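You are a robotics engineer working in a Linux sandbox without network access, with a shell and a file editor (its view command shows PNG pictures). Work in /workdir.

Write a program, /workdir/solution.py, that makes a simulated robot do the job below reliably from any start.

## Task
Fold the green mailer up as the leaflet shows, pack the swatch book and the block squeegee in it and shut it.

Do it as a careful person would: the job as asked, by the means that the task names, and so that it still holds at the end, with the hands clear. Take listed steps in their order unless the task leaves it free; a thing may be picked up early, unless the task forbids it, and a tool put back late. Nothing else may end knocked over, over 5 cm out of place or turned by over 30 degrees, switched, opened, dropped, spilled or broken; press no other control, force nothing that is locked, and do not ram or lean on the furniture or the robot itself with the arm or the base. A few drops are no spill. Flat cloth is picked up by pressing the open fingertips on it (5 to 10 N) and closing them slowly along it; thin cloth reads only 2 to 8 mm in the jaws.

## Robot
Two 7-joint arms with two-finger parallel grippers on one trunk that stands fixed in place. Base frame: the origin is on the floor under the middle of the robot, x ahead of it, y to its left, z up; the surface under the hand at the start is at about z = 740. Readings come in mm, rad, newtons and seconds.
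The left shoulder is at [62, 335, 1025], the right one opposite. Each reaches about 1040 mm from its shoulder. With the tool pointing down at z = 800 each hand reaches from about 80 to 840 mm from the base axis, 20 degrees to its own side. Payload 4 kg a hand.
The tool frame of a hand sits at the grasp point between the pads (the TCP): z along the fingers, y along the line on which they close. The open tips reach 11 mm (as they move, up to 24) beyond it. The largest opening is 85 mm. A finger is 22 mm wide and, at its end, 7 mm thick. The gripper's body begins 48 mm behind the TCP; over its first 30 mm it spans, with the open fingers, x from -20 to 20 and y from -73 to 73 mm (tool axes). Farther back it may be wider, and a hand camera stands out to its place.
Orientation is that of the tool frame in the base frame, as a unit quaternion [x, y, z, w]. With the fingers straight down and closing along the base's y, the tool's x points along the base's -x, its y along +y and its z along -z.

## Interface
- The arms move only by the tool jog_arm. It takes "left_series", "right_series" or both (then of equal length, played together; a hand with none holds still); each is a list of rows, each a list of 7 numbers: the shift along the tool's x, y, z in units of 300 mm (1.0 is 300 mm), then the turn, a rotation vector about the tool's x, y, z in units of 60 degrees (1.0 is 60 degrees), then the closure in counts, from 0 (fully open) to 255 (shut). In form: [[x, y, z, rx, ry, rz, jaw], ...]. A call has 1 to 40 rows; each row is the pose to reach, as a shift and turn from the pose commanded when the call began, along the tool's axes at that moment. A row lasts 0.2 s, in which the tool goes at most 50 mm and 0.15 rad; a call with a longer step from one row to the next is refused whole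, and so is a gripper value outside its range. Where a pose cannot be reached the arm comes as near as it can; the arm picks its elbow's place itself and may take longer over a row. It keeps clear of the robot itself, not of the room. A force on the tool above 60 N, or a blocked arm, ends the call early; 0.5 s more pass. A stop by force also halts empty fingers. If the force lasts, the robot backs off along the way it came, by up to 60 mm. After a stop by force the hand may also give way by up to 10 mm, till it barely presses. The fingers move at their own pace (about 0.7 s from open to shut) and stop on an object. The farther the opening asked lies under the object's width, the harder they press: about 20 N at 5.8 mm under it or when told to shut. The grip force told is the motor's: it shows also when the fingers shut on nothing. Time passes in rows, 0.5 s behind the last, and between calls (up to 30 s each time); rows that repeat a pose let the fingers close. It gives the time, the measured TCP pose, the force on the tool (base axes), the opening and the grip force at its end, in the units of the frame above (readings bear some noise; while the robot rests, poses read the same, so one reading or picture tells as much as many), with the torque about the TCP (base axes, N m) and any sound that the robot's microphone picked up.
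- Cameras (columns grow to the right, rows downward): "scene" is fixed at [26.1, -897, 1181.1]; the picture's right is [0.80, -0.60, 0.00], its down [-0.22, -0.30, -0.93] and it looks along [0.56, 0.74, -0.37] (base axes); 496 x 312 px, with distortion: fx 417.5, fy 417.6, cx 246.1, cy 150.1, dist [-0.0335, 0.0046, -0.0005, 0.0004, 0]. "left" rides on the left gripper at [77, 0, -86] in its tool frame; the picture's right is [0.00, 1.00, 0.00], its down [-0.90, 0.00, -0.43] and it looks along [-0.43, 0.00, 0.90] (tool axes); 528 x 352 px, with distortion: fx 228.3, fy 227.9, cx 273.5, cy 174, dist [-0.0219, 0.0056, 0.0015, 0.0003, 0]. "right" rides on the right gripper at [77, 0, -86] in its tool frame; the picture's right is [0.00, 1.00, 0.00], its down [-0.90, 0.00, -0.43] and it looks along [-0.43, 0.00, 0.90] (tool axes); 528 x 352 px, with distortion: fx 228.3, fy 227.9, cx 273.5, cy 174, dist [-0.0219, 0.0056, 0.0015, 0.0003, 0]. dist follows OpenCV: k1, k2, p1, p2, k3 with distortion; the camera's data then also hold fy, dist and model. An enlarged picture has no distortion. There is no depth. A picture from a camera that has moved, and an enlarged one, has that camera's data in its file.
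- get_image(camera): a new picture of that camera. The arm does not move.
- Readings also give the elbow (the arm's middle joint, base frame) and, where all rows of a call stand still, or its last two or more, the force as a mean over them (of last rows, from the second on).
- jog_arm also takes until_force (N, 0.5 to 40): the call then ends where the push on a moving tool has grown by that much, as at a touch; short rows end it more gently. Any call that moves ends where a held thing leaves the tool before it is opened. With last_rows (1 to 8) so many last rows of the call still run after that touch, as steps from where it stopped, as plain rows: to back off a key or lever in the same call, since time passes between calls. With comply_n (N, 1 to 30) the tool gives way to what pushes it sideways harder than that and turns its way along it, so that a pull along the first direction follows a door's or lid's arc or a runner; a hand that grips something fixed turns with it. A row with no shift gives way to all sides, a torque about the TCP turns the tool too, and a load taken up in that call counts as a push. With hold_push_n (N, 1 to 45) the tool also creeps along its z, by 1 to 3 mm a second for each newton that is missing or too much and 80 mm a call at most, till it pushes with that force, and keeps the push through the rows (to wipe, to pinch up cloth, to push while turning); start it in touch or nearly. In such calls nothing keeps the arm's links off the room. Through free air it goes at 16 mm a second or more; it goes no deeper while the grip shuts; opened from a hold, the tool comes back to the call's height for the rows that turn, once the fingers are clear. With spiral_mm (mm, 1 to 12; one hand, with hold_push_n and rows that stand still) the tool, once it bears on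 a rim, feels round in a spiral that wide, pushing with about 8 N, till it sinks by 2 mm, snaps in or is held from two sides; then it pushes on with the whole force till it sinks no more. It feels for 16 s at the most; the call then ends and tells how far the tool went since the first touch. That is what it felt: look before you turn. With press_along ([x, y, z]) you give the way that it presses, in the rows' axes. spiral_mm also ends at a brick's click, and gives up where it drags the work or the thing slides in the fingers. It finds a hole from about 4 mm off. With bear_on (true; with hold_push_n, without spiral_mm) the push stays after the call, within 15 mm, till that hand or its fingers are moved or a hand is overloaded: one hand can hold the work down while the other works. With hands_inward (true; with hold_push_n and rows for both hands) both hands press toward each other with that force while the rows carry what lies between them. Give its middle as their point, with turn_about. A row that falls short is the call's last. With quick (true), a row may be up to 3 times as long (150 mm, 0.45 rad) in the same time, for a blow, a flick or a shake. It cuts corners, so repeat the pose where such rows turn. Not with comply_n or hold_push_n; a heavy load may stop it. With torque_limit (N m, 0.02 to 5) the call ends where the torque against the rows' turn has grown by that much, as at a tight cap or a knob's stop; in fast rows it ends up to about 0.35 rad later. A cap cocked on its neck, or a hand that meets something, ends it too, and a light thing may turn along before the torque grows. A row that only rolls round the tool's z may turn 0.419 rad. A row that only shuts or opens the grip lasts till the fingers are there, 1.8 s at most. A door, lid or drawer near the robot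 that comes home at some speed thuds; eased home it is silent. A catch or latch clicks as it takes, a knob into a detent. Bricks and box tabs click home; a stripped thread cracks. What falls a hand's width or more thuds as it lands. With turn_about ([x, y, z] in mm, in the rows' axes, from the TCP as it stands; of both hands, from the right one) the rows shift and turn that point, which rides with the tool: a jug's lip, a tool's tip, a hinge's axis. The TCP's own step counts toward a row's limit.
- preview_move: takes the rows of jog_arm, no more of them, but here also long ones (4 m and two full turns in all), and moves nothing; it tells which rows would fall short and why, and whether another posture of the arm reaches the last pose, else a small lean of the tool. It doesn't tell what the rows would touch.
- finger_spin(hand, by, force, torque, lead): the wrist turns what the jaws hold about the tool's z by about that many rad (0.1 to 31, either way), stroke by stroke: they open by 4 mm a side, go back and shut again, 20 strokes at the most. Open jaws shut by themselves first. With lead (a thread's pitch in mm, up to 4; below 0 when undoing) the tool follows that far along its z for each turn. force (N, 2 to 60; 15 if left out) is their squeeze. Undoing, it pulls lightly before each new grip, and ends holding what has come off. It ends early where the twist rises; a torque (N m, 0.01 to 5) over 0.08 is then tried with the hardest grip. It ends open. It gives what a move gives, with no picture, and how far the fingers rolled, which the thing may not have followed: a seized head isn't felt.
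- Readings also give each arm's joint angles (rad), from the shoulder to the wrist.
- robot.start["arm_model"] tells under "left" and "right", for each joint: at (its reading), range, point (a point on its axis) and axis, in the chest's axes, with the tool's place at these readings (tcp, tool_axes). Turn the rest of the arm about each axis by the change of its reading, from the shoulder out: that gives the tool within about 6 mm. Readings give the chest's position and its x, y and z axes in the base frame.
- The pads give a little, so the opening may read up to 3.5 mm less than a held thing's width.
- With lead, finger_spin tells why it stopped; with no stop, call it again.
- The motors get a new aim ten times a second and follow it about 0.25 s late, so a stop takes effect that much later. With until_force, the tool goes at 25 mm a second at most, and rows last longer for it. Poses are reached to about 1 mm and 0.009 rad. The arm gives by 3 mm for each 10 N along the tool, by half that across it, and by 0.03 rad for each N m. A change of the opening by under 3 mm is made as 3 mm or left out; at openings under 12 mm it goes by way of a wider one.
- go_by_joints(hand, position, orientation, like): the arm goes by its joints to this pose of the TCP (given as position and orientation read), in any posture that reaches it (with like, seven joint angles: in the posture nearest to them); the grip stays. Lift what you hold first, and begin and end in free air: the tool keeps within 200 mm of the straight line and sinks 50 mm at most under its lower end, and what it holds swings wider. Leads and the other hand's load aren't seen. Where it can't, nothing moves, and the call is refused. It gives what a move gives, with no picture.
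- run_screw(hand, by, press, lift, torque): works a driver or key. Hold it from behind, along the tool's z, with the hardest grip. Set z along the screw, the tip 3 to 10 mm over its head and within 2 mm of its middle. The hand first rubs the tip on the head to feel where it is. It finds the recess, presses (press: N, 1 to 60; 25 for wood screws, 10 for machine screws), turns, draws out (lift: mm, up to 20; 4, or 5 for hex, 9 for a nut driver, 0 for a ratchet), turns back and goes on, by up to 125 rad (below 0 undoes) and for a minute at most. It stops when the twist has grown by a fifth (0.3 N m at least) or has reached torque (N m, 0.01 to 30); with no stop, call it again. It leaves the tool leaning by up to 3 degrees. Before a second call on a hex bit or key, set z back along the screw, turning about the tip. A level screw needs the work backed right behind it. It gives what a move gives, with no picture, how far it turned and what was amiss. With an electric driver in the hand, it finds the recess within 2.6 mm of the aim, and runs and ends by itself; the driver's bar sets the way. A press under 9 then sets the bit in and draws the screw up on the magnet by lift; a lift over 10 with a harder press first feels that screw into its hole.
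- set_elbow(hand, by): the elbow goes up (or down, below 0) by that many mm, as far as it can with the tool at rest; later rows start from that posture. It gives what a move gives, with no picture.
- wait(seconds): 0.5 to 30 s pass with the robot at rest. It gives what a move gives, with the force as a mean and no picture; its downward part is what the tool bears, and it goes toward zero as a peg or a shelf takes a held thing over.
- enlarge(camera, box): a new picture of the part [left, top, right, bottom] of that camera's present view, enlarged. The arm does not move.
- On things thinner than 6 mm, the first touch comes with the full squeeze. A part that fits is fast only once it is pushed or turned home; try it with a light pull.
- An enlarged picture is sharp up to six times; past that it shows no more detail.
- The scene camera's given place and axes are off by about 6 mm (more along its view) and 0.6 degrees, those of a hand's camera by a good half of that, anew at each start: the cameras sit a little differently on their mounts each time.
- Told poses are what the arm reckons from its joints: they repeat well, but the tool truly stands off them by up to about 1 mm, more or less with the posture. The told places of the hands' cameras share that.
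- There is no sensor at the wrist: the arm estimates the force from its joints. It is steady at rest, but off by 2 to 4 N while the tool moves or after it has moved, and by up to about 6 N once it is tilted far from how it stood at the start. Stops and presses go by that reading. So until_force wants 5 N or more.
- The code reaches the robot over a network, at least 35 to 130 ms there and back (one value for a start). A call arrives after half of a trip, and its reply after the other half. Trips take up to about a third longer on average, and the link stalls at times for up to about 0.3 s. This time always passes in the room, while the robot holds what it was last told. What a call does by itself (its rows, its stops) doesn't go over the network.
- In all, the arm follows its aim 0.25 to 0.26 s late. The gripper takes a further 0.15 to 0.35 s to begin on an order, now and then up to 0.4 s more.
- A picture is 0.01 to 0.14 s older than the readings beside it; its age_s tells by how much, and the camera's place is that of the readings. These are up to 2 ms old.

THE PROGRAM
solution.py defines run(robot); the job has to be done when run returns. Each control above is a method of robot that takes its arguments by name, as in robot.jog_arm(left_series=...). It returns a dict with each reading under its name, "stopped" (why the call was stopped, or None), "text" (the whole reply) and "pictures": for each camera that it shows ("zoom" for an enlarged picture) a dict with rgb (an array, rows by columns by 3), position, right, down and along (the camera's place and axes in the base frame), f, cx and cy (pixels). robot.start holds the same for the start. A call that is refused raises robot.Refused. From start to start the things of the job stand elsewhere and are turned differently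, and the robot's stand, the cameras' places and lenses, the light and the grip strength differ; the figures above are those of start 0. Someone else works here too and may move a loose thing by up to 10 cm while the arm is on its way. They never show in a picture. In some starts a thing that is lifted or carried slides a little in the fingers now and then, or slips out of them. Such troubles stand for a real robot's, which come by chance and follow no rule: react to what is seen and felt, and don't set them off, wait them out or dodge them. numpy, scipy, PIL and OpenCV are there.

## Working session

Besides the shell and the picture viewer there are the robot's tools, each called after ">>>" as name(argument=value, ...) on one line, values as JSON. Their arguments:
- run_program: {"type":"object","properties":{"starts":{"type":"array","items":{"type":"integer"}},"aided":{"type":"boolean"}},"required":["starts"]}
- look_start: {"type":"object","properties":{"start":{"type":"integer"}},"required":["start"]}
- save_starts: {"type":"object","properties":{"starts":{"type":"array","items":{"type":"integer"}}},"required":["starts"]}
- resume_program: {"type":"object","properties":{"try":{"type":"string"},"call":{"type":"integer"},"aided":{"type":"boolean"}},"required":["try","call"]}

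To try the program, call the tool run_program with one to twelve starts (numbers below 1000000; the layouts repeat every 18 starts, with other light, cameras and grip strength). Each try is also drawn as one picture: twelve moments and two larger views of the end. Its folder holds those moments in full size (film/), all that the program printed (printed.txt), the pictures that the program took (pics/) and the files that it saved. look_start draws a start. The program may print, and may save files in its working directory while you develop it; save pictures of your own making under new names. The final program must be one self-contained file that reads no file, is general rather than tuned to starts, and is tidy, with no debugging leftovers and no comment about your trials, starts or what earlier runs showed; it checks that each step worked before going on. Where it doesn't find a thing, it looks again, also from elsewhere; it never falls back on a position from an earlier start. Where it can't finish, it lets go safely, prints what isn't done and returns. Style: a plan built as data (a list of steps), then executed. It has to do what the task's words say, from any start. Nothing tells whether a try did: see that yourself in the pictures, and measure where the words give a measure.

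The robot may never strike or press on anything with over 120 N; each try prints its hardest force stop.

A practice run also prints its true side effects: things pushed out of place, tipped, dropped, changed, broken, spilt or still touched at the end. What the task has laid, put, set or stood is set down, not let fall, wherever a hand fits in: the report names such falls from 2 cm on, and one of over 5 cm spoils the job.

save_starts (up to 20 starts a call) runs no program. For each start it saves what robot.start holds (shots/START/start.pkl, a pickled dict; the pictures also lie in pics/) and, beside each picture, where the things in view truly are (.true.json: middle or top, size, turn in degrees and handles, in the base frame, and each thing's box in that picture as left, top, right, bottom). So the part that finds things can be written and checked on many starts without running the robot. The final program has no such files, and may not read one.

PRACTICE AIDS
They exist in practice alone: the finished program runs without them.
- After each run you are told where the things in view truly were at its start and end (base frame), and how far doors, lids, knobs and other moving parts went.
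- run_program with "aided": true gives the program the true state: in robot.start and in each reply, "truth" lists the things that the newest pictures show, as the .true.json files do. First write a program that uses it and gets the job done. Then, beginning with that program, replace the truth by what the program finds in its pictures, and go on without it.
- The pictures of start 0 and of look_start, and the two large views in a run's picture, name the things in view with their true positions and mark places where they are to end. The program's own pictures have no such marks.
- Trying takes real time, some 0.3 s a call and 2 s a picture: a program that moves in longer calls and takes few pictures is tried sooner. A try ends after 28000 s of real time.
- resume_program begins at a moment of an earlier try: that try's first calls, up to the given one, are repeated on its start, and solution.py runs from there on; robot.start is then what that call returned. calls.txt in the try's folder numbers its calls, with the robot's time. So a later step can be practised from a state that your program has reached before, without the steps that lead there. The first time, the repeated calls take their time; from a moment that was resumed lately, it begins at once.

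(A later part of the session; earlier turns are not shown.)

```bash
cd /workdir/src; cat c_vision.py
```

```text
# ---------------------------------------------------------------- seeing

MOUNT_SPREAD = vec(4, 4, 4, 0.008, 0.008, 0.008)  # how far a camera may sit off its given place (mm, rad)


class View:
    """One picture of a hand's camera, with what each pixel's colour speaks for or against."""

    def __init__(self, picture, mount):
        self.mount = mount
        self.position = vec(*picture["position"])
        self.axes = np.array([picture["right"], picture["down"], picture["along"]], float)
        self.focus = vec(picture["f"], picture.get("fy", picture["f"]))
        self.centre = vec(picture["cx"], picture["cy"])
        lens = np.diag([*self.focus, 1.0])
        lens[:2, 2] = self.centre
        rgb = cv2.undistort(np.ascontiguousarray(picture["rgb"]), lens, vec(*picture.get("dist", [0] * 5)))
        rgb = cv2.GaussianBlur(np.float32(rgb), (0, 0), 0.7)
        self.greenness = rgb[..., 1] - rgb[..., 0]
        self.evidence = self.read_colours(rgb)

    @staticmethod
    def read_colours(rgb):
        red, green, blue = np.log(rgb + 10).transpose(2, 0, 1)
        warmth = red - blue
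        card = (green - red > 0.13) & (green - blue > 0.05) & (warmth < 0.2) & (rgb[..., 1] - rgb[..., 0] > 7)
        warm = (warmth > 0.35) & (red - green > 0.08) & (green - blue > 0.15)
        wood_warmth, wood_redness, wood_level = (
            np.median(layer[warm]) if warm.any() else np.inf for layer in (warmth, red - green, green))
        orange = warm * np.clip((red - green - wood_redness - 0.04) / 0.12, -0.5, 1)
        wood = warm & (orange < 1) & (warmth > wood_warmth - 0.22)
        pale = (green > wood_level) & (red - green < 0.13) & (green - blue > -0.15) & ~card & ~wood
        bluish = (blue - green > 0.25) & (blue - red > 0.35)
        card, wood, pale, orange, bluish = (
            cv2.GaussianBlur(np.float32(layer), (0, 0), 1.0) for layer in (card, wood, pale, orange, bluish))
        return {"card": card - wood - 0.5 * pale, "table": card + wood, "pale": pale, "wood": wood,
                "book": pale - wood - card, "beside book": 0.3 * (wood + card) - 2 * pale,
                "block": 0.6 * orange - card - bluish, "blade": 2 * bluish - 0.6,
                "squeegee": 2 * np.maximum(orange, bluish) - 1, "in view": np.ones_like(card)}

    def camera(self):
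        """The camera's true place and axes: the given ones, set right by its mount's error."""
        return self.position + self.mount[:3] @ self.axes, cv2.Rodrigues(self.mount[3:])[0] @ self.axes

    def project(self, points):
        position, axes = self.camera()
        seen = (points - position) @ axes.T
        return seen[..., :2] / np.maximum(seen[..., 2:], 1) * self.focus + self.centre

    def sample(self, kind, points):
        """The evidence of this kind where the points appear; 0 outside the picture."""
        return pick(self.evidence[kind], self.project(points))

    def silhouette(self, frames, names=PANELS):
        """The pixels that a mailer with these panel frames would cover, or some of its panels."""
        mask = np.zeros(self.greenness.shape, np.uint8)
        for name, panel, axes, origin in zip(PANELS, PANELS.values(), *frames):
            if name not in names:
                continue
            face = np.sign((self.camera()[0] - origin) @ axes[:, 2]) * CARD / 2
            pixels = self.project(panel.outline @ axes[:, :2].T + face * axes[:, 2] + origin)
            cv2.fillPoly(mask, [np.int32(np.clip(pixels, -4000, 4000) * 8)], 1, shift=3)
        return mask


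def pick(image, pixels):
    """The image's values at rows of pixels, between pixels too."""
    pixels = np.float32(np.clip(np.atleast_3d(pixels.T).T, -9, 9999))
    return np.vstack([cv2.remap(image, part, None, cv2.INTER_LINEAR)
                      for part in np.array_split(pixels, len(pixels) // 30000 + 1)])


def search(views, looks, around, span, step):
    """The place (x, y, yaw) within a span that the pictures speak for most, and the share that does."""
    best, span, step = vec(*around), vec(*span), vec(*step)
    for _ in range(4):
        places = best + grid(*(np.arange(-(s // d), s // d + 1) * d for s, d in zip(span, step)))
        scores = np.hstack([
            [sum(view.sample(kind, placed(points, part)).sum(1) for kind, points in looks.items())
             for view in views]
            for part in np.array_split(places, len(places) // 3000 + 1)])
        winner = scores.sum(0).argmax()
        best, span, step = places[winner], step * 1.01, step / 3
    return best, scores[:, winner].max() / sum(len(points) for points in looks.values())


def match_rim(view, box, reach):
    """Pairs the points of the mailer's outline with the green's edge, up to `reach` pixels away."""
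    frames = box.frames()
    axes, origins = (part[RIM_PANEL] for part in frames)
    facing = np.sign(((view.camera()[0] - origins) * axes[:, :, 2]).sum(1))
    points = RIM_POINT + np.outer(facing * CARD / 2, Z)
    pixels, ahead = (view.project(np.einsum("nij,nj->ni", axes, p) + origins) for p in (points, points + RIM_WAY))
    normals = (ahead - pixels) @ [[0, 1], [-1, 0]]
    normals /= np.linalg.norm(normals, axis=1, keepdims=True) + 1e-9
    mask = np.float32(view.silhouette(frames))
    sides = pick(mask, pixels[:, None] + normals[:, None] * vec(-3, 3)[:, None])
    normals *= np.sign(sides[:, :1] - sides[:, 1:])
    offsets = np.arange(-reach - 3, reach + 3.1, 0.5)
    lines = pixels[:, None] + normals[:, None] * offsets[:, None]
    greenness, card = pick(view.greenness, lines), pick(view.evidence["card"], lines)
    fall = (card[:, :-12] > 0.6) * (card[:, 12:] < -0.3) * (greenness[:, 4:-8] - greenness[:, 8:-4])
    rows, steepest = np.arange(len(fall)), fall.argmax(1)
    window = steepest[:, None] + np.arange(13)
    profile = np.maximum(greenness[rows[:, None], window], 0)
    level = np.maximum(profile[:, :3].mean(1, keepdims=True), 1)
    found = offsets[steepest] + 0.5 * np.minimum(profile / level, 1).sum(1) - 0.25
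    good = (abs(sides[:, 0] - sides[:, 1]) > 0.9) & (fall[rows, steepest] > 6)
    return RIM_PANEL[good], points[good], normals[good], ((pixels * normals).sum(1) + found)[good]


def fit_outline(views, box, mounts=()):
    """Fits the mailer's place and folded creases, and the mounts given, to the green's edge."""
    names = list(box.angles)
    start = np.hstack([box.place, [box.angles[name] for name in names], *mounts])
    prior = np.hstack([start[:3 + len(names)], np.zeros(6 * len(mounts))])
    spread = np.hstack([[30, 30, 10], np.full(len(names), 3.0), *[MOUNT_SPREAD] * len(mounts)])

    def unpack(values):
        for mount, part in zip(mounts, values[3 + len(names):].reshape(-1, 6)):
            mount[:] = part
        return Mailer(values[:3], zip(names, values[3:]))

    def misses(values):
        axes, origins = unpack(values).frames()
        return np.hstack([
            (view.project(np.einsum("nij,nj->ni", axes[panels], points) + origins[panels]) * normals).sum(1) - found
            for view, (panels, points, normals, found) in zip(views, matches)])

    values = start
    for reach in (9, 6, 4, 3, 2, 2):
        matches = [match_rim(view, unpack(values), reach) for view in views]
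        for _ in range(2):
            miss = misses(values)
            slopes = np.array([(misses(values + nudge) - miss) * 100 for nudge in np.diag(spread / 100)]).T
            weighted = slopes.T / (1 + (miss * 3 / reach) ** 2)
            values = values - spread * np.linalg.solve(weighted @ slopes + np.eye(len(values)),
                                                       weighted @ miss + (values - prior) / spread)
    miss = misses(values)
    return unpack(values), int((abs(miss) < 1.2).sum())


def coverage(views, box):
    """How much green, less bare table, a mailer like this would cover."""
    frames = box.frames()
    return sum((view.evidence["card"] * view.silhouette(frames)).sum() for view in views)


def scan_creases(views, box, names):
    """Tries each named crease at all angles and keeps the best, or the expected one where all look alike."""
    expected = box
    for name in list(names) * 2:
        trials = [box.bent({name: angle}) for angle in expected.angle(name) + np.arange(-132, 100, 6)
                  if -50 < angle < 115]
        box = max(trials, key=lambda t: coverage(views, t) - 1.5 * abs(t.angle(name) - expected.angle(name)))
    return box


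def misfit(views, box):
    """The share by which the green in and around the mailer's silhouette differs from it."""
    frames, wrong, area = box.frames(), 0, 1
    for view in views:
        mask, card = view.silhouette(frames), view.evidence["card"]
        near = cv2.dilate(mask, np.ones((25, 25), np.uint8))
        wrong += (view.evidence["wood"] * mask).sum() + (card > 0.5)[near > mask].sum()
        area += (card > 0.5)[mask > 0].sum()
    return wrong / area


Sighting = namedtuple("Sighting", "place floor pitch roll corners share")


def sight_item(views, item, around, span, floor, pitch=0, roll=0):
    """The likeliest place within a span for an item that is tilted so, its lowest corner on a floor this high."""
    def tilted(points):
        return points @ turn(X, roll) @ turn(Y, pitch)

    corners = tilted(grid([-0.5, 0.5], [-0.5, 0.5], [0, 1]) * vec(item.length, item.width, ITEM_HEIGHT))
    rise = (floor - corners[:, 2].min()) * Z - corners.mean(0) * vec(1, 1, 0)
    looks = {kind: tilted(points) + rise for kind, points in item.looks.items()}
    place, share = search(views, looks, (*around[:2], 0), (*span, 90 if item is BOOK else 180), (12, 12, 15))
    return Sighting(place, floor, pitch, roll, placed(corners + rise, place), share)


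def find_item(views, item, around, span):
    """The place (x, y, yaw) within a span of an item that lies flat on the table, or None."""
    sighting = sight_item(views, item, around, span, 0)
    return sighting.place if sighting.share > 0.35 else None


def find_at_mailer(views, item, box):
    """The sighting of an item that lies in the mailer or at its own end of it, flat or propped up, or None."""
    def ballot(view):
        """The side wall may hide a part of the item, and in glare the squeegee takes the table's colour."""
        wall = [f"{HAND[item.side]} {name}" for name in ("outer wall", "wall top", "inner wall")]
        glare = (item is SQUEEGEE) * 2 * view.evidence["wood"] * view.silhouette(box.frames())
        return np.maximum(np.minimum(view.evidence[item.colour] + glare, 1), view.silhouette(box.frames(), wall) - 1.0)

    def covered(sighting):
        total = 0
        for view, votes in zip(views, ballots):
            mask = np.zeros(votes.shape, np.uint8)
            cv2.fillConvexPoly(mask, cv2.convexHull(np.int32(view.project(sighting.corners))), 1)
            total += (votes * mask).sum()
        return total * (0.92 if sighting.pitch or sighting.roll else 1)

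    ballots = list(map(ballot, views))
    postures = [(floor, pitch, 0) for floor in {CARD, item.floor} for pitch in range(-72, 73, 12)]
    postures += [(CARD, 0, roll) for roll in (-32, 32)]
    around = box.at((item.side * 120, 0, 0))
    best = max((sight_item(views, item, around, (150, 250), *posture) for posture in postures), key=covered)
    return best if best.share > 0.35 and (abs(box.local(best.place)) < vec(200, 140)).all() else None


def table_limits(views, box, book):
    """The x of the table's front edge, and the points where something pale stands on it behind the mailer."""
    xs, ys = np.arange(120, 1000, 4.0), np.arange(-320, 321, 8.0)
    points = grid(xs, ys, [TABLE]).reshape(len(xs), len(ys), 3)
    table, pale, seen = (np.max([view.sample(kind, points) for view in views], 0) > 0.6
                         for kind in ("table", "pale", "in view"))
    edge = xs[(xs < box.place[0]) & (table.sum(1) < 0.6 * seen.sum(1))].max(initial=xs[0]) + 4
    on_book = (abs((points[..., :2] - book[:2]) @ turn(Z, book[2])[:2, :2]) < vec(85, 45)).all(-1)
    blocked = np.uint8(pale & ~table & ~on_book & (points[..., 0] > box.place[0]))
    return edge, points[cv2.morphologyEx(blocked, cv2.MORPH_OPEN, np.ones((2, 3), np.uint8)) > 0][:, :2]
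```

```bash
cd /workdir/src; cat d_arms.py f_plan.py z_dev.py
```

```text
# ---------------------------------------------------------------- moving

ROW_TIME, ROW_TURN, CALL_ROWS, CALL_TURN = 0.2, 0.14, 40, 2.8


def turn_between(a, b):
    """The rotation vector from one pose to another, in the first one's axes."""
    return Rotation.from_matrix(a.axes.T @ b.axes).as_rotvec()


class Arms:
    """Turns paths of poses into jog_arm calls, and keeps track of what was commanded and heard."""

    def __init__(self, robot):
        self.robot, self.reply, self.clicks = robot, robot.start, 0
        self.pose = {side: self.measured(side) for side in SIDES}

    def reading(self, side, name):
        return np.array(self.reply[f"{HAND[side]}_{name}"], float)

    def measured(self, side):
        return Pose(self.reading(side, "position"), Rotation.from_quat(self.reading(side, "orientation")).as_matrix(),
                    min(OPEN, self.opening(side)))

    def opening(self, side):
        return float(self.reading(side, "gripper_width"))

    def start_anew(self, side):
        """Takes the measured pose for the commanded one, as the robot does after a stop."""
        self.pose[side] = opened(self.measured(side), self.pose[side].width)

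    def in_rows(self, goals, speed):
        rows, now = [], self.pose
        for goal in goals:
            turns = {side: turn_between(now[side], pose) for side, pose in goal.items()}
            shifts = {side: pose.position - now[side].position for side, pose in goal.items()}
            count = max(max(np.linalg.norm(shifts[side]) / (speed * ROW_TIME), np.linalg.norm(turns[side]) / ROW_TURN)
                        for side in goal)
            for share in np.linspace(0, 1, max(1, int(np.ceil(count - 1e-6))) + 1)[1:]:
                rows.append({side: Pose(now[side].position + share * shifts[side],
                                        now[side].axes @ cv2.Rodrigues(share * turns[side])[0], pose.width)
                             for side, pose in goal.items()})
            now = goal
        return rows

    def play(self, rows, options):
        """Makes one call of as many rows as it can take; gives their number."""
        series = {side: [] for side in rows[0]}
        for row in rows[:CALL_ROWS]:
            turns = {side: turn_between(self.pose[side], pose) for side, pose in row.items()}
            if max(map(np.linalg.norm, turns.values())) > CALL_TURN:
                break
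            for side, pose in row.items():
                shift = (pose.position - self.pose[side].position) @ self.pose[side].axes
                closure = np.clip(255 * (1 - pose.width / OPEN), 0, 255)
                series[side].append([*map(float, (*shift / 300, *turns[side] / np.radians(60), closure))])
        self.reply = self.robot.jog_arm(**{f"{HAND[side]}_series": part for side, part in series.items()}, **options)
        self.clicks += sum(line.count("click") for line in self.reply["text"].splitlines() if "heard" in line)
        return len(next(iter(series.values())))

    def move(self, paths, speed=200, pause=0, dwell=0, touch=None, carrying=False):
        """Takes the hands through their paths ({side: poses}) in step; tells whether a touch ended the move.

        They rest for `pause` rows at each pose and `dwell` more at the last; `touch` is a force that ends it.
        """
        goals = [{side: path[min(i, len(path) - 1)] for side, path in paths.items()}
                 for i in range(max(map(len, paths.values()))) for _ in range(1 + pause)]
        rows, hitches = self.in_rows(goals + goals[-1:] * dwell, speed), 0
        while rows:
            played = self.play(rows, {"until_force": touch} if touch else {})
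            stop = self.reply["stopped"]
            early = re.search(r"row (\d+)", stop) if stop else re.search(r"out of reach.*?row (\d+)", self.reply["text"])
            played = int(early.group(1)) if early else played
            self.pose.update(rows[played - 1])
            rows = rows[played:]
            if stop or early:
                for side in paths:
                    self.start_anew(side)
                if stop and "left the tool" in stop:
                    if carrying:
                        raise Fault("the load slipped out of the fingers")
                elif stop and touch:
                    return True
                elif stop:
                    raise Fault(stop)
                rows, hitches = self.in_rows(rows[:1], speed) + rows[1:], hitches + 1
                short = max(np.linalg.norm(self.pose[side].position - path[-1].position) for side, path in paths.items())
                if hitches > 40 or (not rows and short > 15):
                    raise Fault("a hand did not reach its goal")
        return False

    def one(self, side, *poses, **how):
        return self.move({side: poses}, **how)

    def both(self, pose_for, **how):
        return self.move({side: [pose_for(side)] for side in SIDES}, **how)

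    def jaws(self, side, width, dwell=3):
        self.one(side, opened(self.pose[side], width), dwell=dwell)

    def pinch_card(self, side, dwell=3):
        self.jaws(side, SHUT, dwell)
        if not 1 < self.opening(side) < 7:
            raise Fault(f"the {HAND[side]} hand missed the card")

    def by_joints(self, side, pose, like):
        self.reply = self.robot.go_by_joints(
            hand=HAND[side], position=pose.position.tolist(),
            orientation=Rotation.from_matrix(pose.axes).as_quat().tolist(), like=like)
        self.start_anew(side)

    def check_commanded(self):
        """In free air, makes sure that the pose kept as commanded is the one that the hand is in."""
        for side in SIDES:
            pose, measured = self.pose[side], self.measured(side)
            if (np.linalg.norm(pose.position - measured.position) > 2.5
                    or np.linalg.norm(turn_between(pose, measured)) > 0.02):
                self.start_anew(side)


class Job:
    """The arms, the cameras' mounts and all that is known of the things."""

    def __init__(self, robot):
        self.robot, self.arms = robot, Arms(robot)
        self.mounts = {side: np.zeros(6) for side in SIDES}
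        self.box = None
        self.places = {}  # of the items, by name
        self.middle = 475.0  # the x at which the hands work
        self.loads = {}  # the items that the hands have taken up, by side
        self.begun = set()  # the names of the items that have been on their way into the mailer

    def views(self, sides=SIDES):
        return [View(self.robot.get_image(camera=HAND[side])["pictures"][HAND[side]], self.mounts[side])
                for side in sides]

    def station(self, side, out, height, lean, camera=None, ahead=0):
        """An open hand's pose over the table, out to its own side and leaning that way."""
        return tips_at(vec(self.middle + ahead, -side * out, TABLE + height),
                       aim(-90 * side, lean, 90 * side if camera is None else camera), OPEN)

    def views_from(self, *station, **more):
        self.arms.both(lambda side: self.station(side, *station, **more), dwell=1)
        self.arms.check_commanded()
        return self.views()

    def stand_by(self):
        """Takes both hands clear of the mailer and gives their pictures of it."""
        return self.views_from(235, 200, 55)

    def overview(self):
        """Pictures of the whole table top."""
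        return self.views_from(330, 330, 0) + self.views_from(200, 330, 25)

    def look(self, expected):
        """Measures the mailer anew; the creases named may be far from the angles expected of them."""
        box, views = self.box.bent(expected), self.stand_by()
        for attempt in range(3):
            if attempt == 2:
                views = views + self.views_from(200, 330, 25) + self.stand_by()
            if attempt:
                box = box.moved(search(views, {"card": box.surface(22)}, box.place, (160, 160, 100), (16, 16, 10))[0])
            seen, matched = fit_outline(views, scan_creases(views, box, list(PANELS)[1:] if attempt else expected))
            if matched > 40 and misfit(views, seen) < 0.09:
                self.box = seen
                return views
        raise Fault("the mailer is not seen in a shape that is known")

    def let_go(self):
        """Sets down what is carried, opens the fingers a little and draws the hands back along them, then up."""
        arms = self.arms
        for side in SIDES:
            height, load = arms.pose[side].position[2] - TABLE, self.loads.pop(side, None)
            try:
                if load and abs(arms.opening(side) - load.width) < 5:
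                    arms.one(side, shifted(arms.pose[side], (22 - height) * Z), touch=8)
                if height < 200:
                    arms.jaws(side, min(OPEN, arms.opening(side) + (7 if arms.opening(side) > 30 else 20)))
                    back = shifted(arms.pose[side], -100 * arms.pose[side].axes[:, 2])
                    arms.one(side, back, shifted(back, vec(0, -side * 60, 80)), speed=100)
            except (Fault, self.robot.Refused) as fault:
                print(f"the {HAND[side]} hand was held up while letting go: {fault}")


# ---------------------------------------------------------------- the plan

# folds: for each crease that a step moves, the angle expected of it and the least and most that will do
# check: a further look, which gives what is amiss or None
Step = namedtuple("Step", "name action arguments folds check attempts", defaults=((), None, None, 4))


def on_side(side, names, angles):
    return {f"{HAND[side]} {name}": angles for name in names}


PLAN = [
    Step("take up the working posture", take_posture),
    Step("lay the blank out", lay_out, attempts=8),
    Step("calibrate the cameras", calibrate),
    Step("raise the front wall", raise_front_wall, (),
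         {"front wall": (87, 75, 105), **{f"{hand} front ear": (-30, -60, 110) for hand in HAND.values()}}),
    Step("raise the back wall", raise_back_wall, (),
         {"back wall": (92, 84, 105), "lid": (1, -20, 20), "flap": (3, -30, 60),
          **{f"{hand} back ear": (-35, -60, 110) for hand in HAND.values()}}),
    Step("turn the mailer's front to the robot", turn_to_front),
    *(Step(f"fold the {HAND[side]} ears in", fold_ears, (side,),
           on_side(side, ("front ear", "back ear"), (89, 70, 110))) for side in (LEFT, RIGHT)),
    *(Step(f"roll the {HAND[side]} side wall in", roll_side_wall, (side,),
           {**on_side(side, ("outer wall",), (90, 82, 100)),
            **on_side(side, ("wall top", "inner wall"), (90, 60, 120))}) for side in (RIGHT, LEFT)),
    Step("bend the lid back", open_lid, (), {"back wall": (89, 80, 100), "lid": (-35, -60, -22)}),
    *(Step(f"pack the {item.name}", pack, (item,), {}, check_packed, attempts=10) for item in ITEMS),
    Step("fold the flap", fold_flap, (), {"lid": (-17, -40, 10), "flap": (67, 38, 100)}),
    Step("fold the wings", fold_wings, (),
         {"lid": (-17, -40, 10), **{f"{hand} wing": (90, 55, 125) for hand in HAND.values()}}),
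    Step("shut the lid", shut_lid, (), {"lid": (91, 82, 125), "flap": (88, 62, 115)}),
]


def attempt(job, step):
    """Carries a step out once and looks at what came of it; gives what is amiss, or None."""
    amiss = None
    try:
        step.action(job, *step.arguments)
    except (Fault, job.robot.Refused) as fault:
        amiss = str(fault)
        job.let_go()
    if step.folds is not None:
        job.look({name: expected for name, (expected, _, _) in step.folds.items()})
        for name, (_, least, most) in step.folds.items():
            if not least <= job.box.angle(name) <= most:
                amiss = amiss or f"the {name} stands at {job.box.angle(name):.0f} degrees"
    return amiss or (step.check(job, *step.arguments) if step.check else None)


def carry_out(job, step):
    for _ in range(step.attempts):
        amiss = attempt(job, step)
        if amiss is None:
            return
        print(f"{step.name}: {amiss}")
    raise Fault(f"it failed {step.attempts} times")


def run(robot):
    job = Job(robot)
    for number, step in enumerate(PLAN):
        try:
            carry_out(job, step)
        except (Fault, robot.Refused) as fault:
            job.let_go()
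            print(f"Gave up: {fault}. Not done:", "; ".join(rest.name for rest in PLAN[number:]))
            return
    print("The mailer is folded, packed and shut.")


# ================= dev only
import json, time, traceback
np.set_printoptions(precision=1, suppress=True, linewidth=220)
class Spy:
    def __init__(s, r): s.r, s.n, s.truth, s.start, s.Refused, s.clock = r, 0, {}, r.start, r.Refused, 0; s.note(r.start); s.peak = 0
    def note(s, rep):
        for t in rep.get('truth', []): s.truth[t['name'].replace('green mailer ', '')] = t
        s.clock = rep.get('clock', s.clock)
    def __getattr__(s, name):
        def call(**k):
            rep = getattr(s.r, name)(**k); s.n += 1; s.note(rep)
            if name in ('jog_arm', 'go_by_joints'):
                s.peak = max([s.peak] + [np.linalg.norm(rep[h + '_wrist_force']) for h in ('left', 'right')])
                fn = [f.name for f in traceback.extract_stack() if f.name not in ('move', 'one', 'both', 'play', 'call')][-1]
                ex = [l[:150] for l in rep['text'].split('\n') if 'heard' in l or 'out of reach' in l]
                if rep['stopped'] or ex: print('   ', s.n, fn, (rep['stopped'] or '')[:75], *ex, file=STEPS, flush=True)
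                LOG.write(f"{s.n} {fn} t={s.clock} " + ' | '.join(f"{h[0]} {np.array(rep[h+'_position'])} F{np.array(rep[h+'_wrist_force'])} w{rep[h+'_gripper_width']} q{np.round(rep[h+'_joint angles'],2).tolist()}" for h in ('left', 'right')) + '\n'); LOG.flush()
            return rep
        return call
LOG = open('log.txt', 'w'); STEPS = open('steps.txt', 'w')
short = lambda n: ''.join(w[0] for w in n.split())
_attempt, _fit, _misfit, _find = attempt, fit_outline, misfit, find_item
last = {}
def fit_outline(*a):
    r = _fit(*a); last['n'] = r[1]; return r
def misfit(*a):
    last['m'] = _misfit(*a); last.setdefault('ms', []).append(round(float(last['m']), 3)); return last['m']
def find_item(views, item, *a):
    p = _find(views, item, *a); t = SPY.truth.get(item.name)
    if t: LOG.write(f"item {item.name} {p} true {t['centre']} {t['yaw']} tilt {t['tilt']}\n")
    return p
def attempt(job, step):
    SPY.peak = 0; last.clear(); amiss = 'x'
    try:
        amiss = _attempt(job, step); return amiss
    finally:
        T, o = SPY.truth, ''
        if job.box is not None:
            t = T.get('green mailer')
            o = f"{job.box.place}" + (f" e{job.box.place - vec(*t['centre'][:2], t['yaw'])}" if t else '') + f" n{last.get('n')} m{last.get('ms', [0])[-3:]} {last.get('b', '')}"
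            for n in PANELS:
                tn = T.get('tuck flap' if n == 'flap' else n.replace('wing', 'lid wing'), {}).get('now')
                a = job.box.angle(n)
                if n in (step.folds or {}) or (tn is not None and abs(tn - a) > 12 and 'wall top' not in n and 'inner' not in n): o += f" {short(n)}={a:.0f}" + (f"/{tn:.0f}" if tn is not None else '')
            LOG.write('STATE ' + json.dumps(dict(step=PLAN.index(step), call=SPY.n + BASE, ok=amiss is None, place=job.box.place.tolist(), angles={k: float(v) for k, v in job.box.angles.items()}, middle=float(job.middle), places={k: list(map(float, v)) for k, v in job.places.items()}, mounts={k: v.tolist() for k, v in job.mounts.items()})) + '\n'); LOG.flush()
        print(f"[{SPY.n + BASE}] {SPY.clock:.0f}s {PLAN.index(step)} {step.action.__name__} F{SPY.peak:.0f} {o}", *([job.mounts[s] * [1, 1, 1, 57.3, 57.3, 57.3] for s in SIDES] if step.action is calibrate else []), '' if amiss is None else f'!! {amiss}', file=STEPS, flush=True)
_fam = find_at_mailer
def find_at_mailer(views, item, b):
    r = _fam(views, item, b); t = SPY.truth.get(item.name)
    print('     seen', *([f"uv{b.local(r.place)} z{r.corners[:,2].mean()-740:.0f} fl{r.floor:.0f} p{r.pitch} r{r.roll} yaw{wrap(r.place[2]-b.place[2],180):.0f} sh{r.share:.2f}"] if r else [None]),
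          *([f"true uv{b.local(vec(*t['centre']))} z{t['centre'][2]-740:.0f} yaw{wrap(t['yaw']-b.place[2],180):.0f} tilt{t['tilt']:.0f}"] if t else []), file=STEPS, flush=True)
    return r
_find_blank = find_blank
def find_blank(job):
    r = _find_blank(job); last.setdefault('b', []).append(np.round([*job.box.at(HUB)[:2], job.box.place[2]]).astype(int).tolist()); return r
BASE, STATE, STOP = 0, None, 99
def run(robot):
    global SPY, BASE
    SPY = Spy(robot); job = Job(SPY); first = 0
    if STATE:
        job.box = Mailer(STATE['place'], STATE['angles']); job.middle = STATE['middle']; BASE = STATE['call']
        job.places = {k: vec(*v) for k, v in STATE['places'].items()}
        for k, v in STATE['mounts'].items(): job.mounts[int(k)][:] = v
        first = STATE['step'] + STATE['ok']
    for number, step in list(enumerate(PLAN))[first:STOP + 1]:
        try: carry_out(job, step)
        except (Fault, robot.Refused) as fault:
            job.let_go(); print(f"Gave up: {fault}. at", step.name); return
    print("DONE")
def snap(job, tag, P=(0, 0, 50), half=150, side=None, only=None):
    if not hasattr(job, 'scene'): job.scene = SPY.get_image(camera='scene')['pictures']['scene']
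    c = job.scene; d = job.box.at(P) - c['position']; z = d @ c['along']
    u = c['cx'] + c['f'] * (d @ c['right']) / z; v = c['cy'] + c['f'] * (d @ c['down']) / z; k = half * c['f'] / z
    SPY.enlarge(camera='scene', box=[int(max(0, u - k)), int(max(0, v - k * .63)), int(min(496, u + k)), int(min(312, v + k * .63))])
    T, M, a = SPY.truth, turn(Z, job.box.place[2]), job.arms
    o = ' '.join(f"{short(n)}={t['now']:.0f}" for n, t in sorted(T.items()) if 'now' in t and abs(t['now']) > .6 and (only is None or short(n) in only.split()))
    m = T.get('green mailer')
    print(SPY.n + BASE, tag, *([f"F{a.reading(side, 'wrist_force') @ M} e{(a.measured(side).position - a.pose[side].position) @ M} w{a.opening(side)}"] if side else []), o, m['centre'][:2], m['yaw'], m['tilt'] or '')
```

```bash
cd /workdir/src; cat mk.sh sub.py; sed -n 1,330p e_steps.py
```

```text
#!/bin/bash
# mk.sh            final build;  mk.sh dev [stop] [run call]   dev build, optionally resuming
cd /workdir/src; cat a_base.py b_model.py c_vision.py d_arms.py e_steps.py f_plan.py > ../solution.py
if [ "$1" = dev ]; then cat z_dev.py >> ../solution.py; echo "STOP = ${2:-99}" >> ../solution.py
  if [ -n "$3" ]; then echo "STATE = json.loads('''$(grep -h "^STATE.*\"call\": $4," ../runs/$3*/log.txt | tail -1 | cut -c7-)''')" >> ../solution.py; fi
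  [ -f x_try.py ] && cat x_try.py >> ../solution.py
fi
python3 -m py_compile ../solution.py && wc -l ../solution.py
def sub(f, pairs):
    s=open(f).read()
    for a,b in pairs:
        assert s.count(a)>=1, a
        s=s.replace(a,b)
    open(f,'w').write(s)
# ---------------------------------------------------------------- the items

GRIP_HEIGHT = 3  # of the fingertips over an item's underside
CROSSING = 78  # the height of an item's underside as it passes over a wall


def item_grip(item, place, height, width):
    """The hand over an item, camera turned inward, with the tips at a height once they are on the item."""
    camera = 105 * item.side + wrap(place[2] - 105 * item.side, 180)
    return opened(tips_at(vec(*place[:2], TABLE + height), aim(0, 0, camera), item.width), width)


def grasp(job, item):
    """Shuts the fingers; tells whether they hold the item by its sides."""
    job.arms.jaws(item.side, SHUT)
    if abs(job.arms.opening(item.side) - item.width) < 4:
        job.loads[item.side] = item
    return item.side in job.loads


def pick_up(job, item):
    """Goes over the item, looks again until it lies under the hand, and takes it; gives its place."""
    arms, side, place = job.arms, item.side, job.places[item.name]
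    for _ in range(4):
        arms.one(side, item_grip(item, place, 120, OPEN), dwell=1)
        seen = find_item(job.views([side]), item, place, (150, 150))
        if seen is None:
            arms.one(side, job.station(side, 300, 250, 0))
            find_items(job, job.overview(), [item])
            place = job.places[item.name]
            continue
        steady = np.linalg.norm(seen[:2] - place[:2]) < 25 and abs(wrap(seen[2] - place[2], 180)) < 25
        job.places[item.name] = place = seen
        if steady:
            arms.one(side, item_grip(item, place, 45, OPEN))
            if not arms.one(side, item_grip(item, place, GRIP_HEIGHT, OPEN), touch=12) and grasp(job, item):
                return place
            arms.jaws(side, OPEN)
    raise Fault(f"the {item.name} could not be taken")


def carry(job, item, *stops):
    """Carries the item by way of (place, height of its underside), making sure that it is still held."""
    job.arms.one(item.side, *(item_grip(item, place, height + GRIP_HEIGHT, SHUT) for place, height in stops),
                 speed=150, carrying=True)
    if abs(job.arms.opening(item.side) - item.width) > 5:
        raise Fault(f"the {item.name} slipped out of the fingers")


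def set_down(job, item, place, floor, width):
    """Lowers the item until it rests, opens the fingers to a width and lifts them out."""
    arms, side = job.arms, item.side
    arms.one(side, item_grip(item, place, floor + GRIP_HEIGHT - 0.5, SHUT), touch=8)
    arms.jaws(side, width)
    del job.loads[side]
    arms.one(side, item_grip(item, place, 130, width), speed=120, dwell=1)


def find_items(job, views, items):
    for item in items:
        place = find_item(views, item, (job.middle + 30, 0), (330, 640))
        if place is None:
            elsewhere = job.views_from(330, 300, 0, camera=180) + job.views_from(330, 300, 0, ahead=120)
            place = find_item(elsewhere, item, (job.middle + 30, 0), (330, 640))
        if place is None:
            raise Fault(f"the {item.name} is not to be seen")
        job.places[item.name] = place


def look_inside(job, item):
    """Sights an item from over the mailer's middle, from over the wall that it crosses and from outside that."""
    views = []
    for u in (-10, 85, 180):
        job.arms.one(item.side, job.box.tips((item.side * u, 45, 160), aim(0, 0, -90), OPEN), dwell=1)
        views += job.views([item.side])
    return find_at_mailer(views, item, job.box)


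def take_fallen(job, item, fallen):
    """Takes an item that lies near a wall or leans on one, with narrow jaws; gives how far one end hangs down."""
    arms, width = job.arms, item.width + 14
    sag = item.length / 2 * cos_sin(abs(fallen.pitch))[1]
    arms.one(item.side, *(item_grip(item, fallen.place, height, width) for height in (170, 80 + sag)))
    arms.one(item.side, item_grip(item, fallen.place, fallen.floor + GRIP_HEIGHT + max(0, sag - 18), width), touch=12)
    if not grasp(job, item):
        raise Fault(f"the fallen {item.name} could not be taken")
    return sag


def slide_free(job, item, fallen):
    """Slides an item off the walls with shut fingertips: to the middle, or beside the book if it fell off that."""
    arms, side, start = job.arms, item.side, np.clip(job.box.local(fallen.place), -32, 32)
    goal = (0, 0) if fallen.floor == item.floor else (0, 4 + 23 * np.sign(start[1]))
    first, last = (job.box.tips((*point, fallen.floor + ITEM_HEIGHT - 4), aim(0, 0, -90)) for point in (start, goal))
    bear_on_wall(job, -side)
    arms.one(side, shifted(first, 140 * Z), shifted(first, 50 * Z))
    arms.one(side, first, touch=25)
    arms.one(side, last, speed=30, dwell=2)
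    arms.one(side, shifted(last, 140 * Z))
    leave_wall(job, -side)


def pack(job, item):
    """Carries an item over its own end of the mailer and lays it on what is in there; takes a lost one up again."""
    box = job.box
    inside, outside = (vec(*box.at((u, 0.5, 0))[:2], box.place[2]) for u in (0, item.side * 240))
    fallen = look_inside(job, item) if item.name in job.begun else None
    job.begun.add(item.name)
    level_inside = fallen and not fallen.pitch and abs(box.local(fallen.place)[0]) < 60
    if level_inside and (fallen.roll or fallen.floor != item.floor or abs(box.local(fallen.place)[1]) > 12):
        return slide_free(job, item, fallen)
    if level_inside:
        take_fallen(job, item, fallen)
        way = [(fallen.place, item.floor + 10)]
    else:
        if fallen:
            sag = take_fallen(job, item, fallen)
            carry(job, item, (fallen.place, CROSSING + sag), (outside, CROSSING + sag), (outside, 15 + sag))
            set_down(job, item, outside, 0, OPEN)
            job.places[item.name] = outside
        place = pick_up(job, item)
        way = [(place, 20), ((*place[:2], inside[2]), 20), (outside, 20), (outside, CROSSING), (inside, CROSSING)]
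    carry(job, item, *way, (inside, item.floor + 18))
    set_down(job, item, inside, item.floor, item.width + 6.5)


def check_packed(job, item):
    """Looks into the mailer: the item has to lie in it, clear of where the lid, its flap and its wings go."""
    seen = look_inside(job, item)
    job.arms.one(item.side, job.station(item.side, 235, 200, 55))
    if seen is None:
        return f"the {item.name} is not in the mailer"
    u, v = job.box.local(seen.corners).T
    if abs(u).max() > 79 or v.min() < -49 or seen.corners[:, 2].max() > TABLE + 58:
        return f"the {item.name} lies askew in the mailer"
    return None


# ---------------------------------------------------------------- laying the blank out

POSTURE = [-0.3, 0.55, -0.9, 1.5, 0.45, 1.35, 1.0]  # leaves the wrists room to turn the cameras inward


def take_posture(job):
    for side in SIDES:
        job.arms.by_joints(side, job.station(side, 330, 330, 0), POSTURE)


def find_blank(job):
    views = job.overview()
    for _ in range(2):
        blank = Mailer((0, 0, 0))
        place, _ = search(views, {"card": blank.surface(30)}, (job.middle, 0, 0), (280, 400, 180), (20, 20, 10))
        blank, matched = fit_outline(views, blank.moved(place))
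        if matched > 80 and misfit(views, blank) < 0.12:
            job.box = blank
            return views
        views = job.stand_by() + job.views_from(200, 330, 0, camera=180)
    raise Fault("the flat mailer is not to be seen")


def plan_route(job, views):
    """Chooses where to work, between the table's edge and the leaflet; gives the way there for the blank's middle."""
    edge, leaflet = table_limits(views, job.box, job.places[BOOK.name])

    def farthest(y):
        room = (BLANK_RADIUS + 12) ** 2 - (leaflet[:, 1] - y) ** 2
        return (leaflet[room > 0, 0] - np.sqrt(room[room > 0])).min(initial=600)

    job.middle = min(farthest(0), max(475, edge + 212))
    x, y, _ = job.box.at(HUB)
    lane = min(x, job.middle, *map(farthest, np.linspace(0, y, 6)))
    return np.array([(x, y), (lane, y), (lane, 0), (job.middle, 0)])


def clearance(job, item, places, route):
    """How far an item at each place would be from where the blank and low fingers will pass."""
    outline = placed(border(item.length, item.width, 0), places)[..., :2]
    path = np.vstack([np.linspace(a, b, 8) for a, b in zip(route, route[1:])])
    swept = np.linalg.norm(outline[..., None, :] - path, axis=-1).min(-1) - BLANK_RADIUS - 12
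    worked = np.linalg.norm(outline - route[-1], axis=-1) - 300
    reached = (abs(outline - vec(box_x(job), 0)) - vec(170, 342)).max(-1)
    return np.minimum.reduce([swept, worked, reached]).min(-1)


def put_aside(job, item, views, route):
    """Moves an item to the nearest free spot of the table that is out of the way."""
    old = job.places[item.name]
    spots = grid(np.arange(job.middle - 150, job.middle + 220, 12), -item.side * np.arange(300, 540, 12), [0])
    ground = placed(grid(np.linspace(-1, 1, 9) * (item.length / 2 + 25), np.linspace(-42, 42, 7), [0]), spots)
    free = np.max([view.sample("table", ground) for view in views], 0) > 0.5
    free |= (abs((ground[..., :2] - old[:2]) @ turn(Z, old[2])[:2, :2]) < vec(item.length, item.width) / 2 + 25).all(-1)
    spots = spots[(free.mean(1) > 0.96) & (clearance(job, item, spots, route) > 15)]
    if not len(spots):
        raise Fault(f"there is no free spot for the {item.name}")
    spot = spots[np.linalg.norm(spots[:, :2] - old[:2], axis=1).argmin()]
    carry(job, item, (pick_up(job, item), 12), (spot, 12))
    set_down(job, item, spot, 0, OPEN)
    job.arms.one(item.side, job.station(item.side, 330, 250, 0))


# Fingertips slip on the big panels when they turn the blank, so they press on the small ones far from its middle.
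FINGER_SPOTS = np.array([(side * u, v, 0) for u, v in ((190, 10), (115, -84), (58, -90), (106, 178), (45, 252))
                         for side in SIDES]) - HUB


def slide_blank(job, route):
    """Presses a fingertip of each hand on the blank, slides it along the route and turns its lid toward the left."""
    yaw = wrap(job.box.place[2])
    spin = np.clip(-yaw, -62, 62)
    spots = FINGER_SPOTS @ turn(Z, yaw + spin / 2).T
    leftward = spots[:, 1] / np.linalg.norm(spots, axis=1)
    spot = {LEFT: spots[leftward.argmax()], RIGHT: spots[leftward.argmin()]}
    shares = np.linspace(-0.56, 0.56, 11)  # more than the whole turn, as the blank lags behind the fingers
    stroke = [(point, shares[0] * spin) for point in route] + [(route[-1], share * spin) for share in shares[1:]]

    def fingers(stops, height):
        return {side: [tips_at(vec(*point, TABLE + height) + turn(Z, angle) @ spot[side],
                               aim(0, 0, 180 - 20 * side + angle)) for point, angle in stops] for side in SIDES}

    job.arms.move(fingers(stroke[:1], 25))
    job.arms.move(fingers(stroke[:1], -5), speed=60, dwell=1)
    job.arms.move(fingers(stroke, -5), speed=60, dwell=1)
    job.arms.move(fingers(stroke[-1:], 25), speed=100)
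    job.arms.both(lambda side: job.station(side, 260, 200, 0))


def lay_out(job):
    """Clears the items out of the way and brings the blank to the middle, lid to the left."""
    for _ in range(10):
        views = find_blank(job)
        find_items(job, views, ITEMS)
        route = plan_route(job, views)
        in_the_way = [item for item in ITEMS if clearance(job, item, [job.places[item.name]], route)[0] < 0]
        if in_the_way:
            for item in in_the_way:
                put_aside(job, item, views, route)
        elif (abs(route[0] - route[-1]) > vec(12, 20)).any() or abs(wrap(job.box.place[2])) > 5:
            slide_blank(job, route)
        else:
            return
    raise Fault("the blank does not come to lie in the middle")


def calibrate(job):
    """Finds how each camera sits on its hand, from views of the blank with the hands turned different ways."""
    views = (job.views_from(140, 230, 0, camera=180, ahead=-30) + job.views_from(170, 300, 25)
             + job.views_from(140, 230, 0, camera=0, ahead=30) + job.stand_by())
    box, matched = fit_outline(views, job.box.moved((*job.box.place[:2], wrap(job.box.place[2]))),
                               list(job.mounts.values()))
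    if matched < 300 or misfit(views, box) > 0.06:
        for mount in job.mounts.values():
            mount[:] = 0
        raise Fault("the views of the blank do not agree")
    job.box = box


# ---------------------------------------------------------------- front and back walls

UPRIGHT = aim(0, 0, 180)
ON_TABLE = -3  # the height to aim at for a fingertip that is to bear on the table, lest it ride up on the card


def lift_edge(job, side, u, hinge, length):
    """Raises a flat panel with a fingertip that pushes on its free edge, toward the hinge and up."""
    def finger(angle, radius):
        cos, sin = cos_sin(angle)
        v = hinge + np.sign(hinge) * (radius * cos + 5.5)
        return job.box.tips((u, v, radius * sin if angle else ON_TABLE), UPRIGHT)

    job.arms.one(side, finger(0, length - 8), speed=40, dwell=1)
    job.arms.one(side, *(finger(angle, length - 8 + angle * 0.04) for angle in range(4, 69, 4)))
    job.arms.one(side, finger(68, length + 15), finger(41, length + 30))


def fold_wall_over(job, side, u, lean, sink):
    """Pushes the wall on this hand's side far over and presses it till it sinks, so that it springs back upright."""
    arms, axes = job.arms, aim(-90 * side, lean, 180)

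    def finger(angle):
        cos, sin = cos_sin(angle)
        edge = -side * 5.5 * np.clip((angle - 127.5) / 12.5, -1, 1)
        return job.box.tips((u, -side * (56.5 + 48 * cos + 2 * sin), 1.5 + 48 * sin - 2 * cos), axes, SHUT, (0, edge))

    arms.one(side, *map(finger, range(38, 151, 8)))
    depth, over = 8, finger(150)
    for _ in range(10):
        arms.one(side, shifted(over, -depth * Z), speed=30, dwell=5)
        missing = sink - (over.position - arms.measured(side).position)[2]
        if missing < 0.7:
            break
        if arms.reading(side, "wrist_force")[2] > 32:
            arms.one(side, over, speed=40)
        else:
            depth += np.clip(2 * missing, 2, 6)
    arms.one(side, over, *map(finger, range(144, 70, -6)), speed=40)


def raise_front_wall(job):
    arms, box, leaning = job.arms, job.box, aim(-90, 40, 180)

    def holder(z):
        return box.lowest_tip((25, 28, z), aim(90, 45, -90), OPEN)

    lifter = [box.tips((25, -130, z), UPRIGHT) for z in (120, 10, ON_TABLE)]
    arms.move({RIGHT: lifter[:1], LEFT: [holder(120)]})
    arms.move({RIGHT: lifter[1:], LEFT: [holder(10), holder(-11)]}, dwell=1)
    if box.angle("front wall") < 20:
        lift_edge(job, RIGHT, 25, -56.5, 60)
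    arms.one(RIGHT, *(box.lowest_tip((25, v, z), leaning) for v, z in ((-135, 25), (-120, 5), (-105, 8))))
    fold_wall_over(job, RIGHT, 25, 40, 8)
    arms.one(RIGHT, box.tips((25, -110, 100), leaning))
    arms.one(LEFT, holder(120))


def raise_back_wall(job):
    """Lifts the flap's edge, swings flap, lid and back wall up by it, then folds the wall over."""
    arms, box, leaning = job.arms, job.box, aim(90, 42, 180)

    def on_lid(z):
        return box.lowest_tip((0, 165, z), aim(-90, 42, 90), OPEN)

    def on_side_panel(z):
        return box.tips((-190, 0, z), aim(180, 8, 180), OPEN)

    def on_flap(wall, lid, flap, width=SHUT, radius=30):
        v, z = vec(56.5, 1.5) + sum(length * vec(*cos_sin(angle)) for length, angle in
                                    ((61.2, wall), (LID_LENGTH, wall + lid), (radius, flap)))
        return box.tips((0, v, z), aim(90, 90 - flap, 180), width)
```

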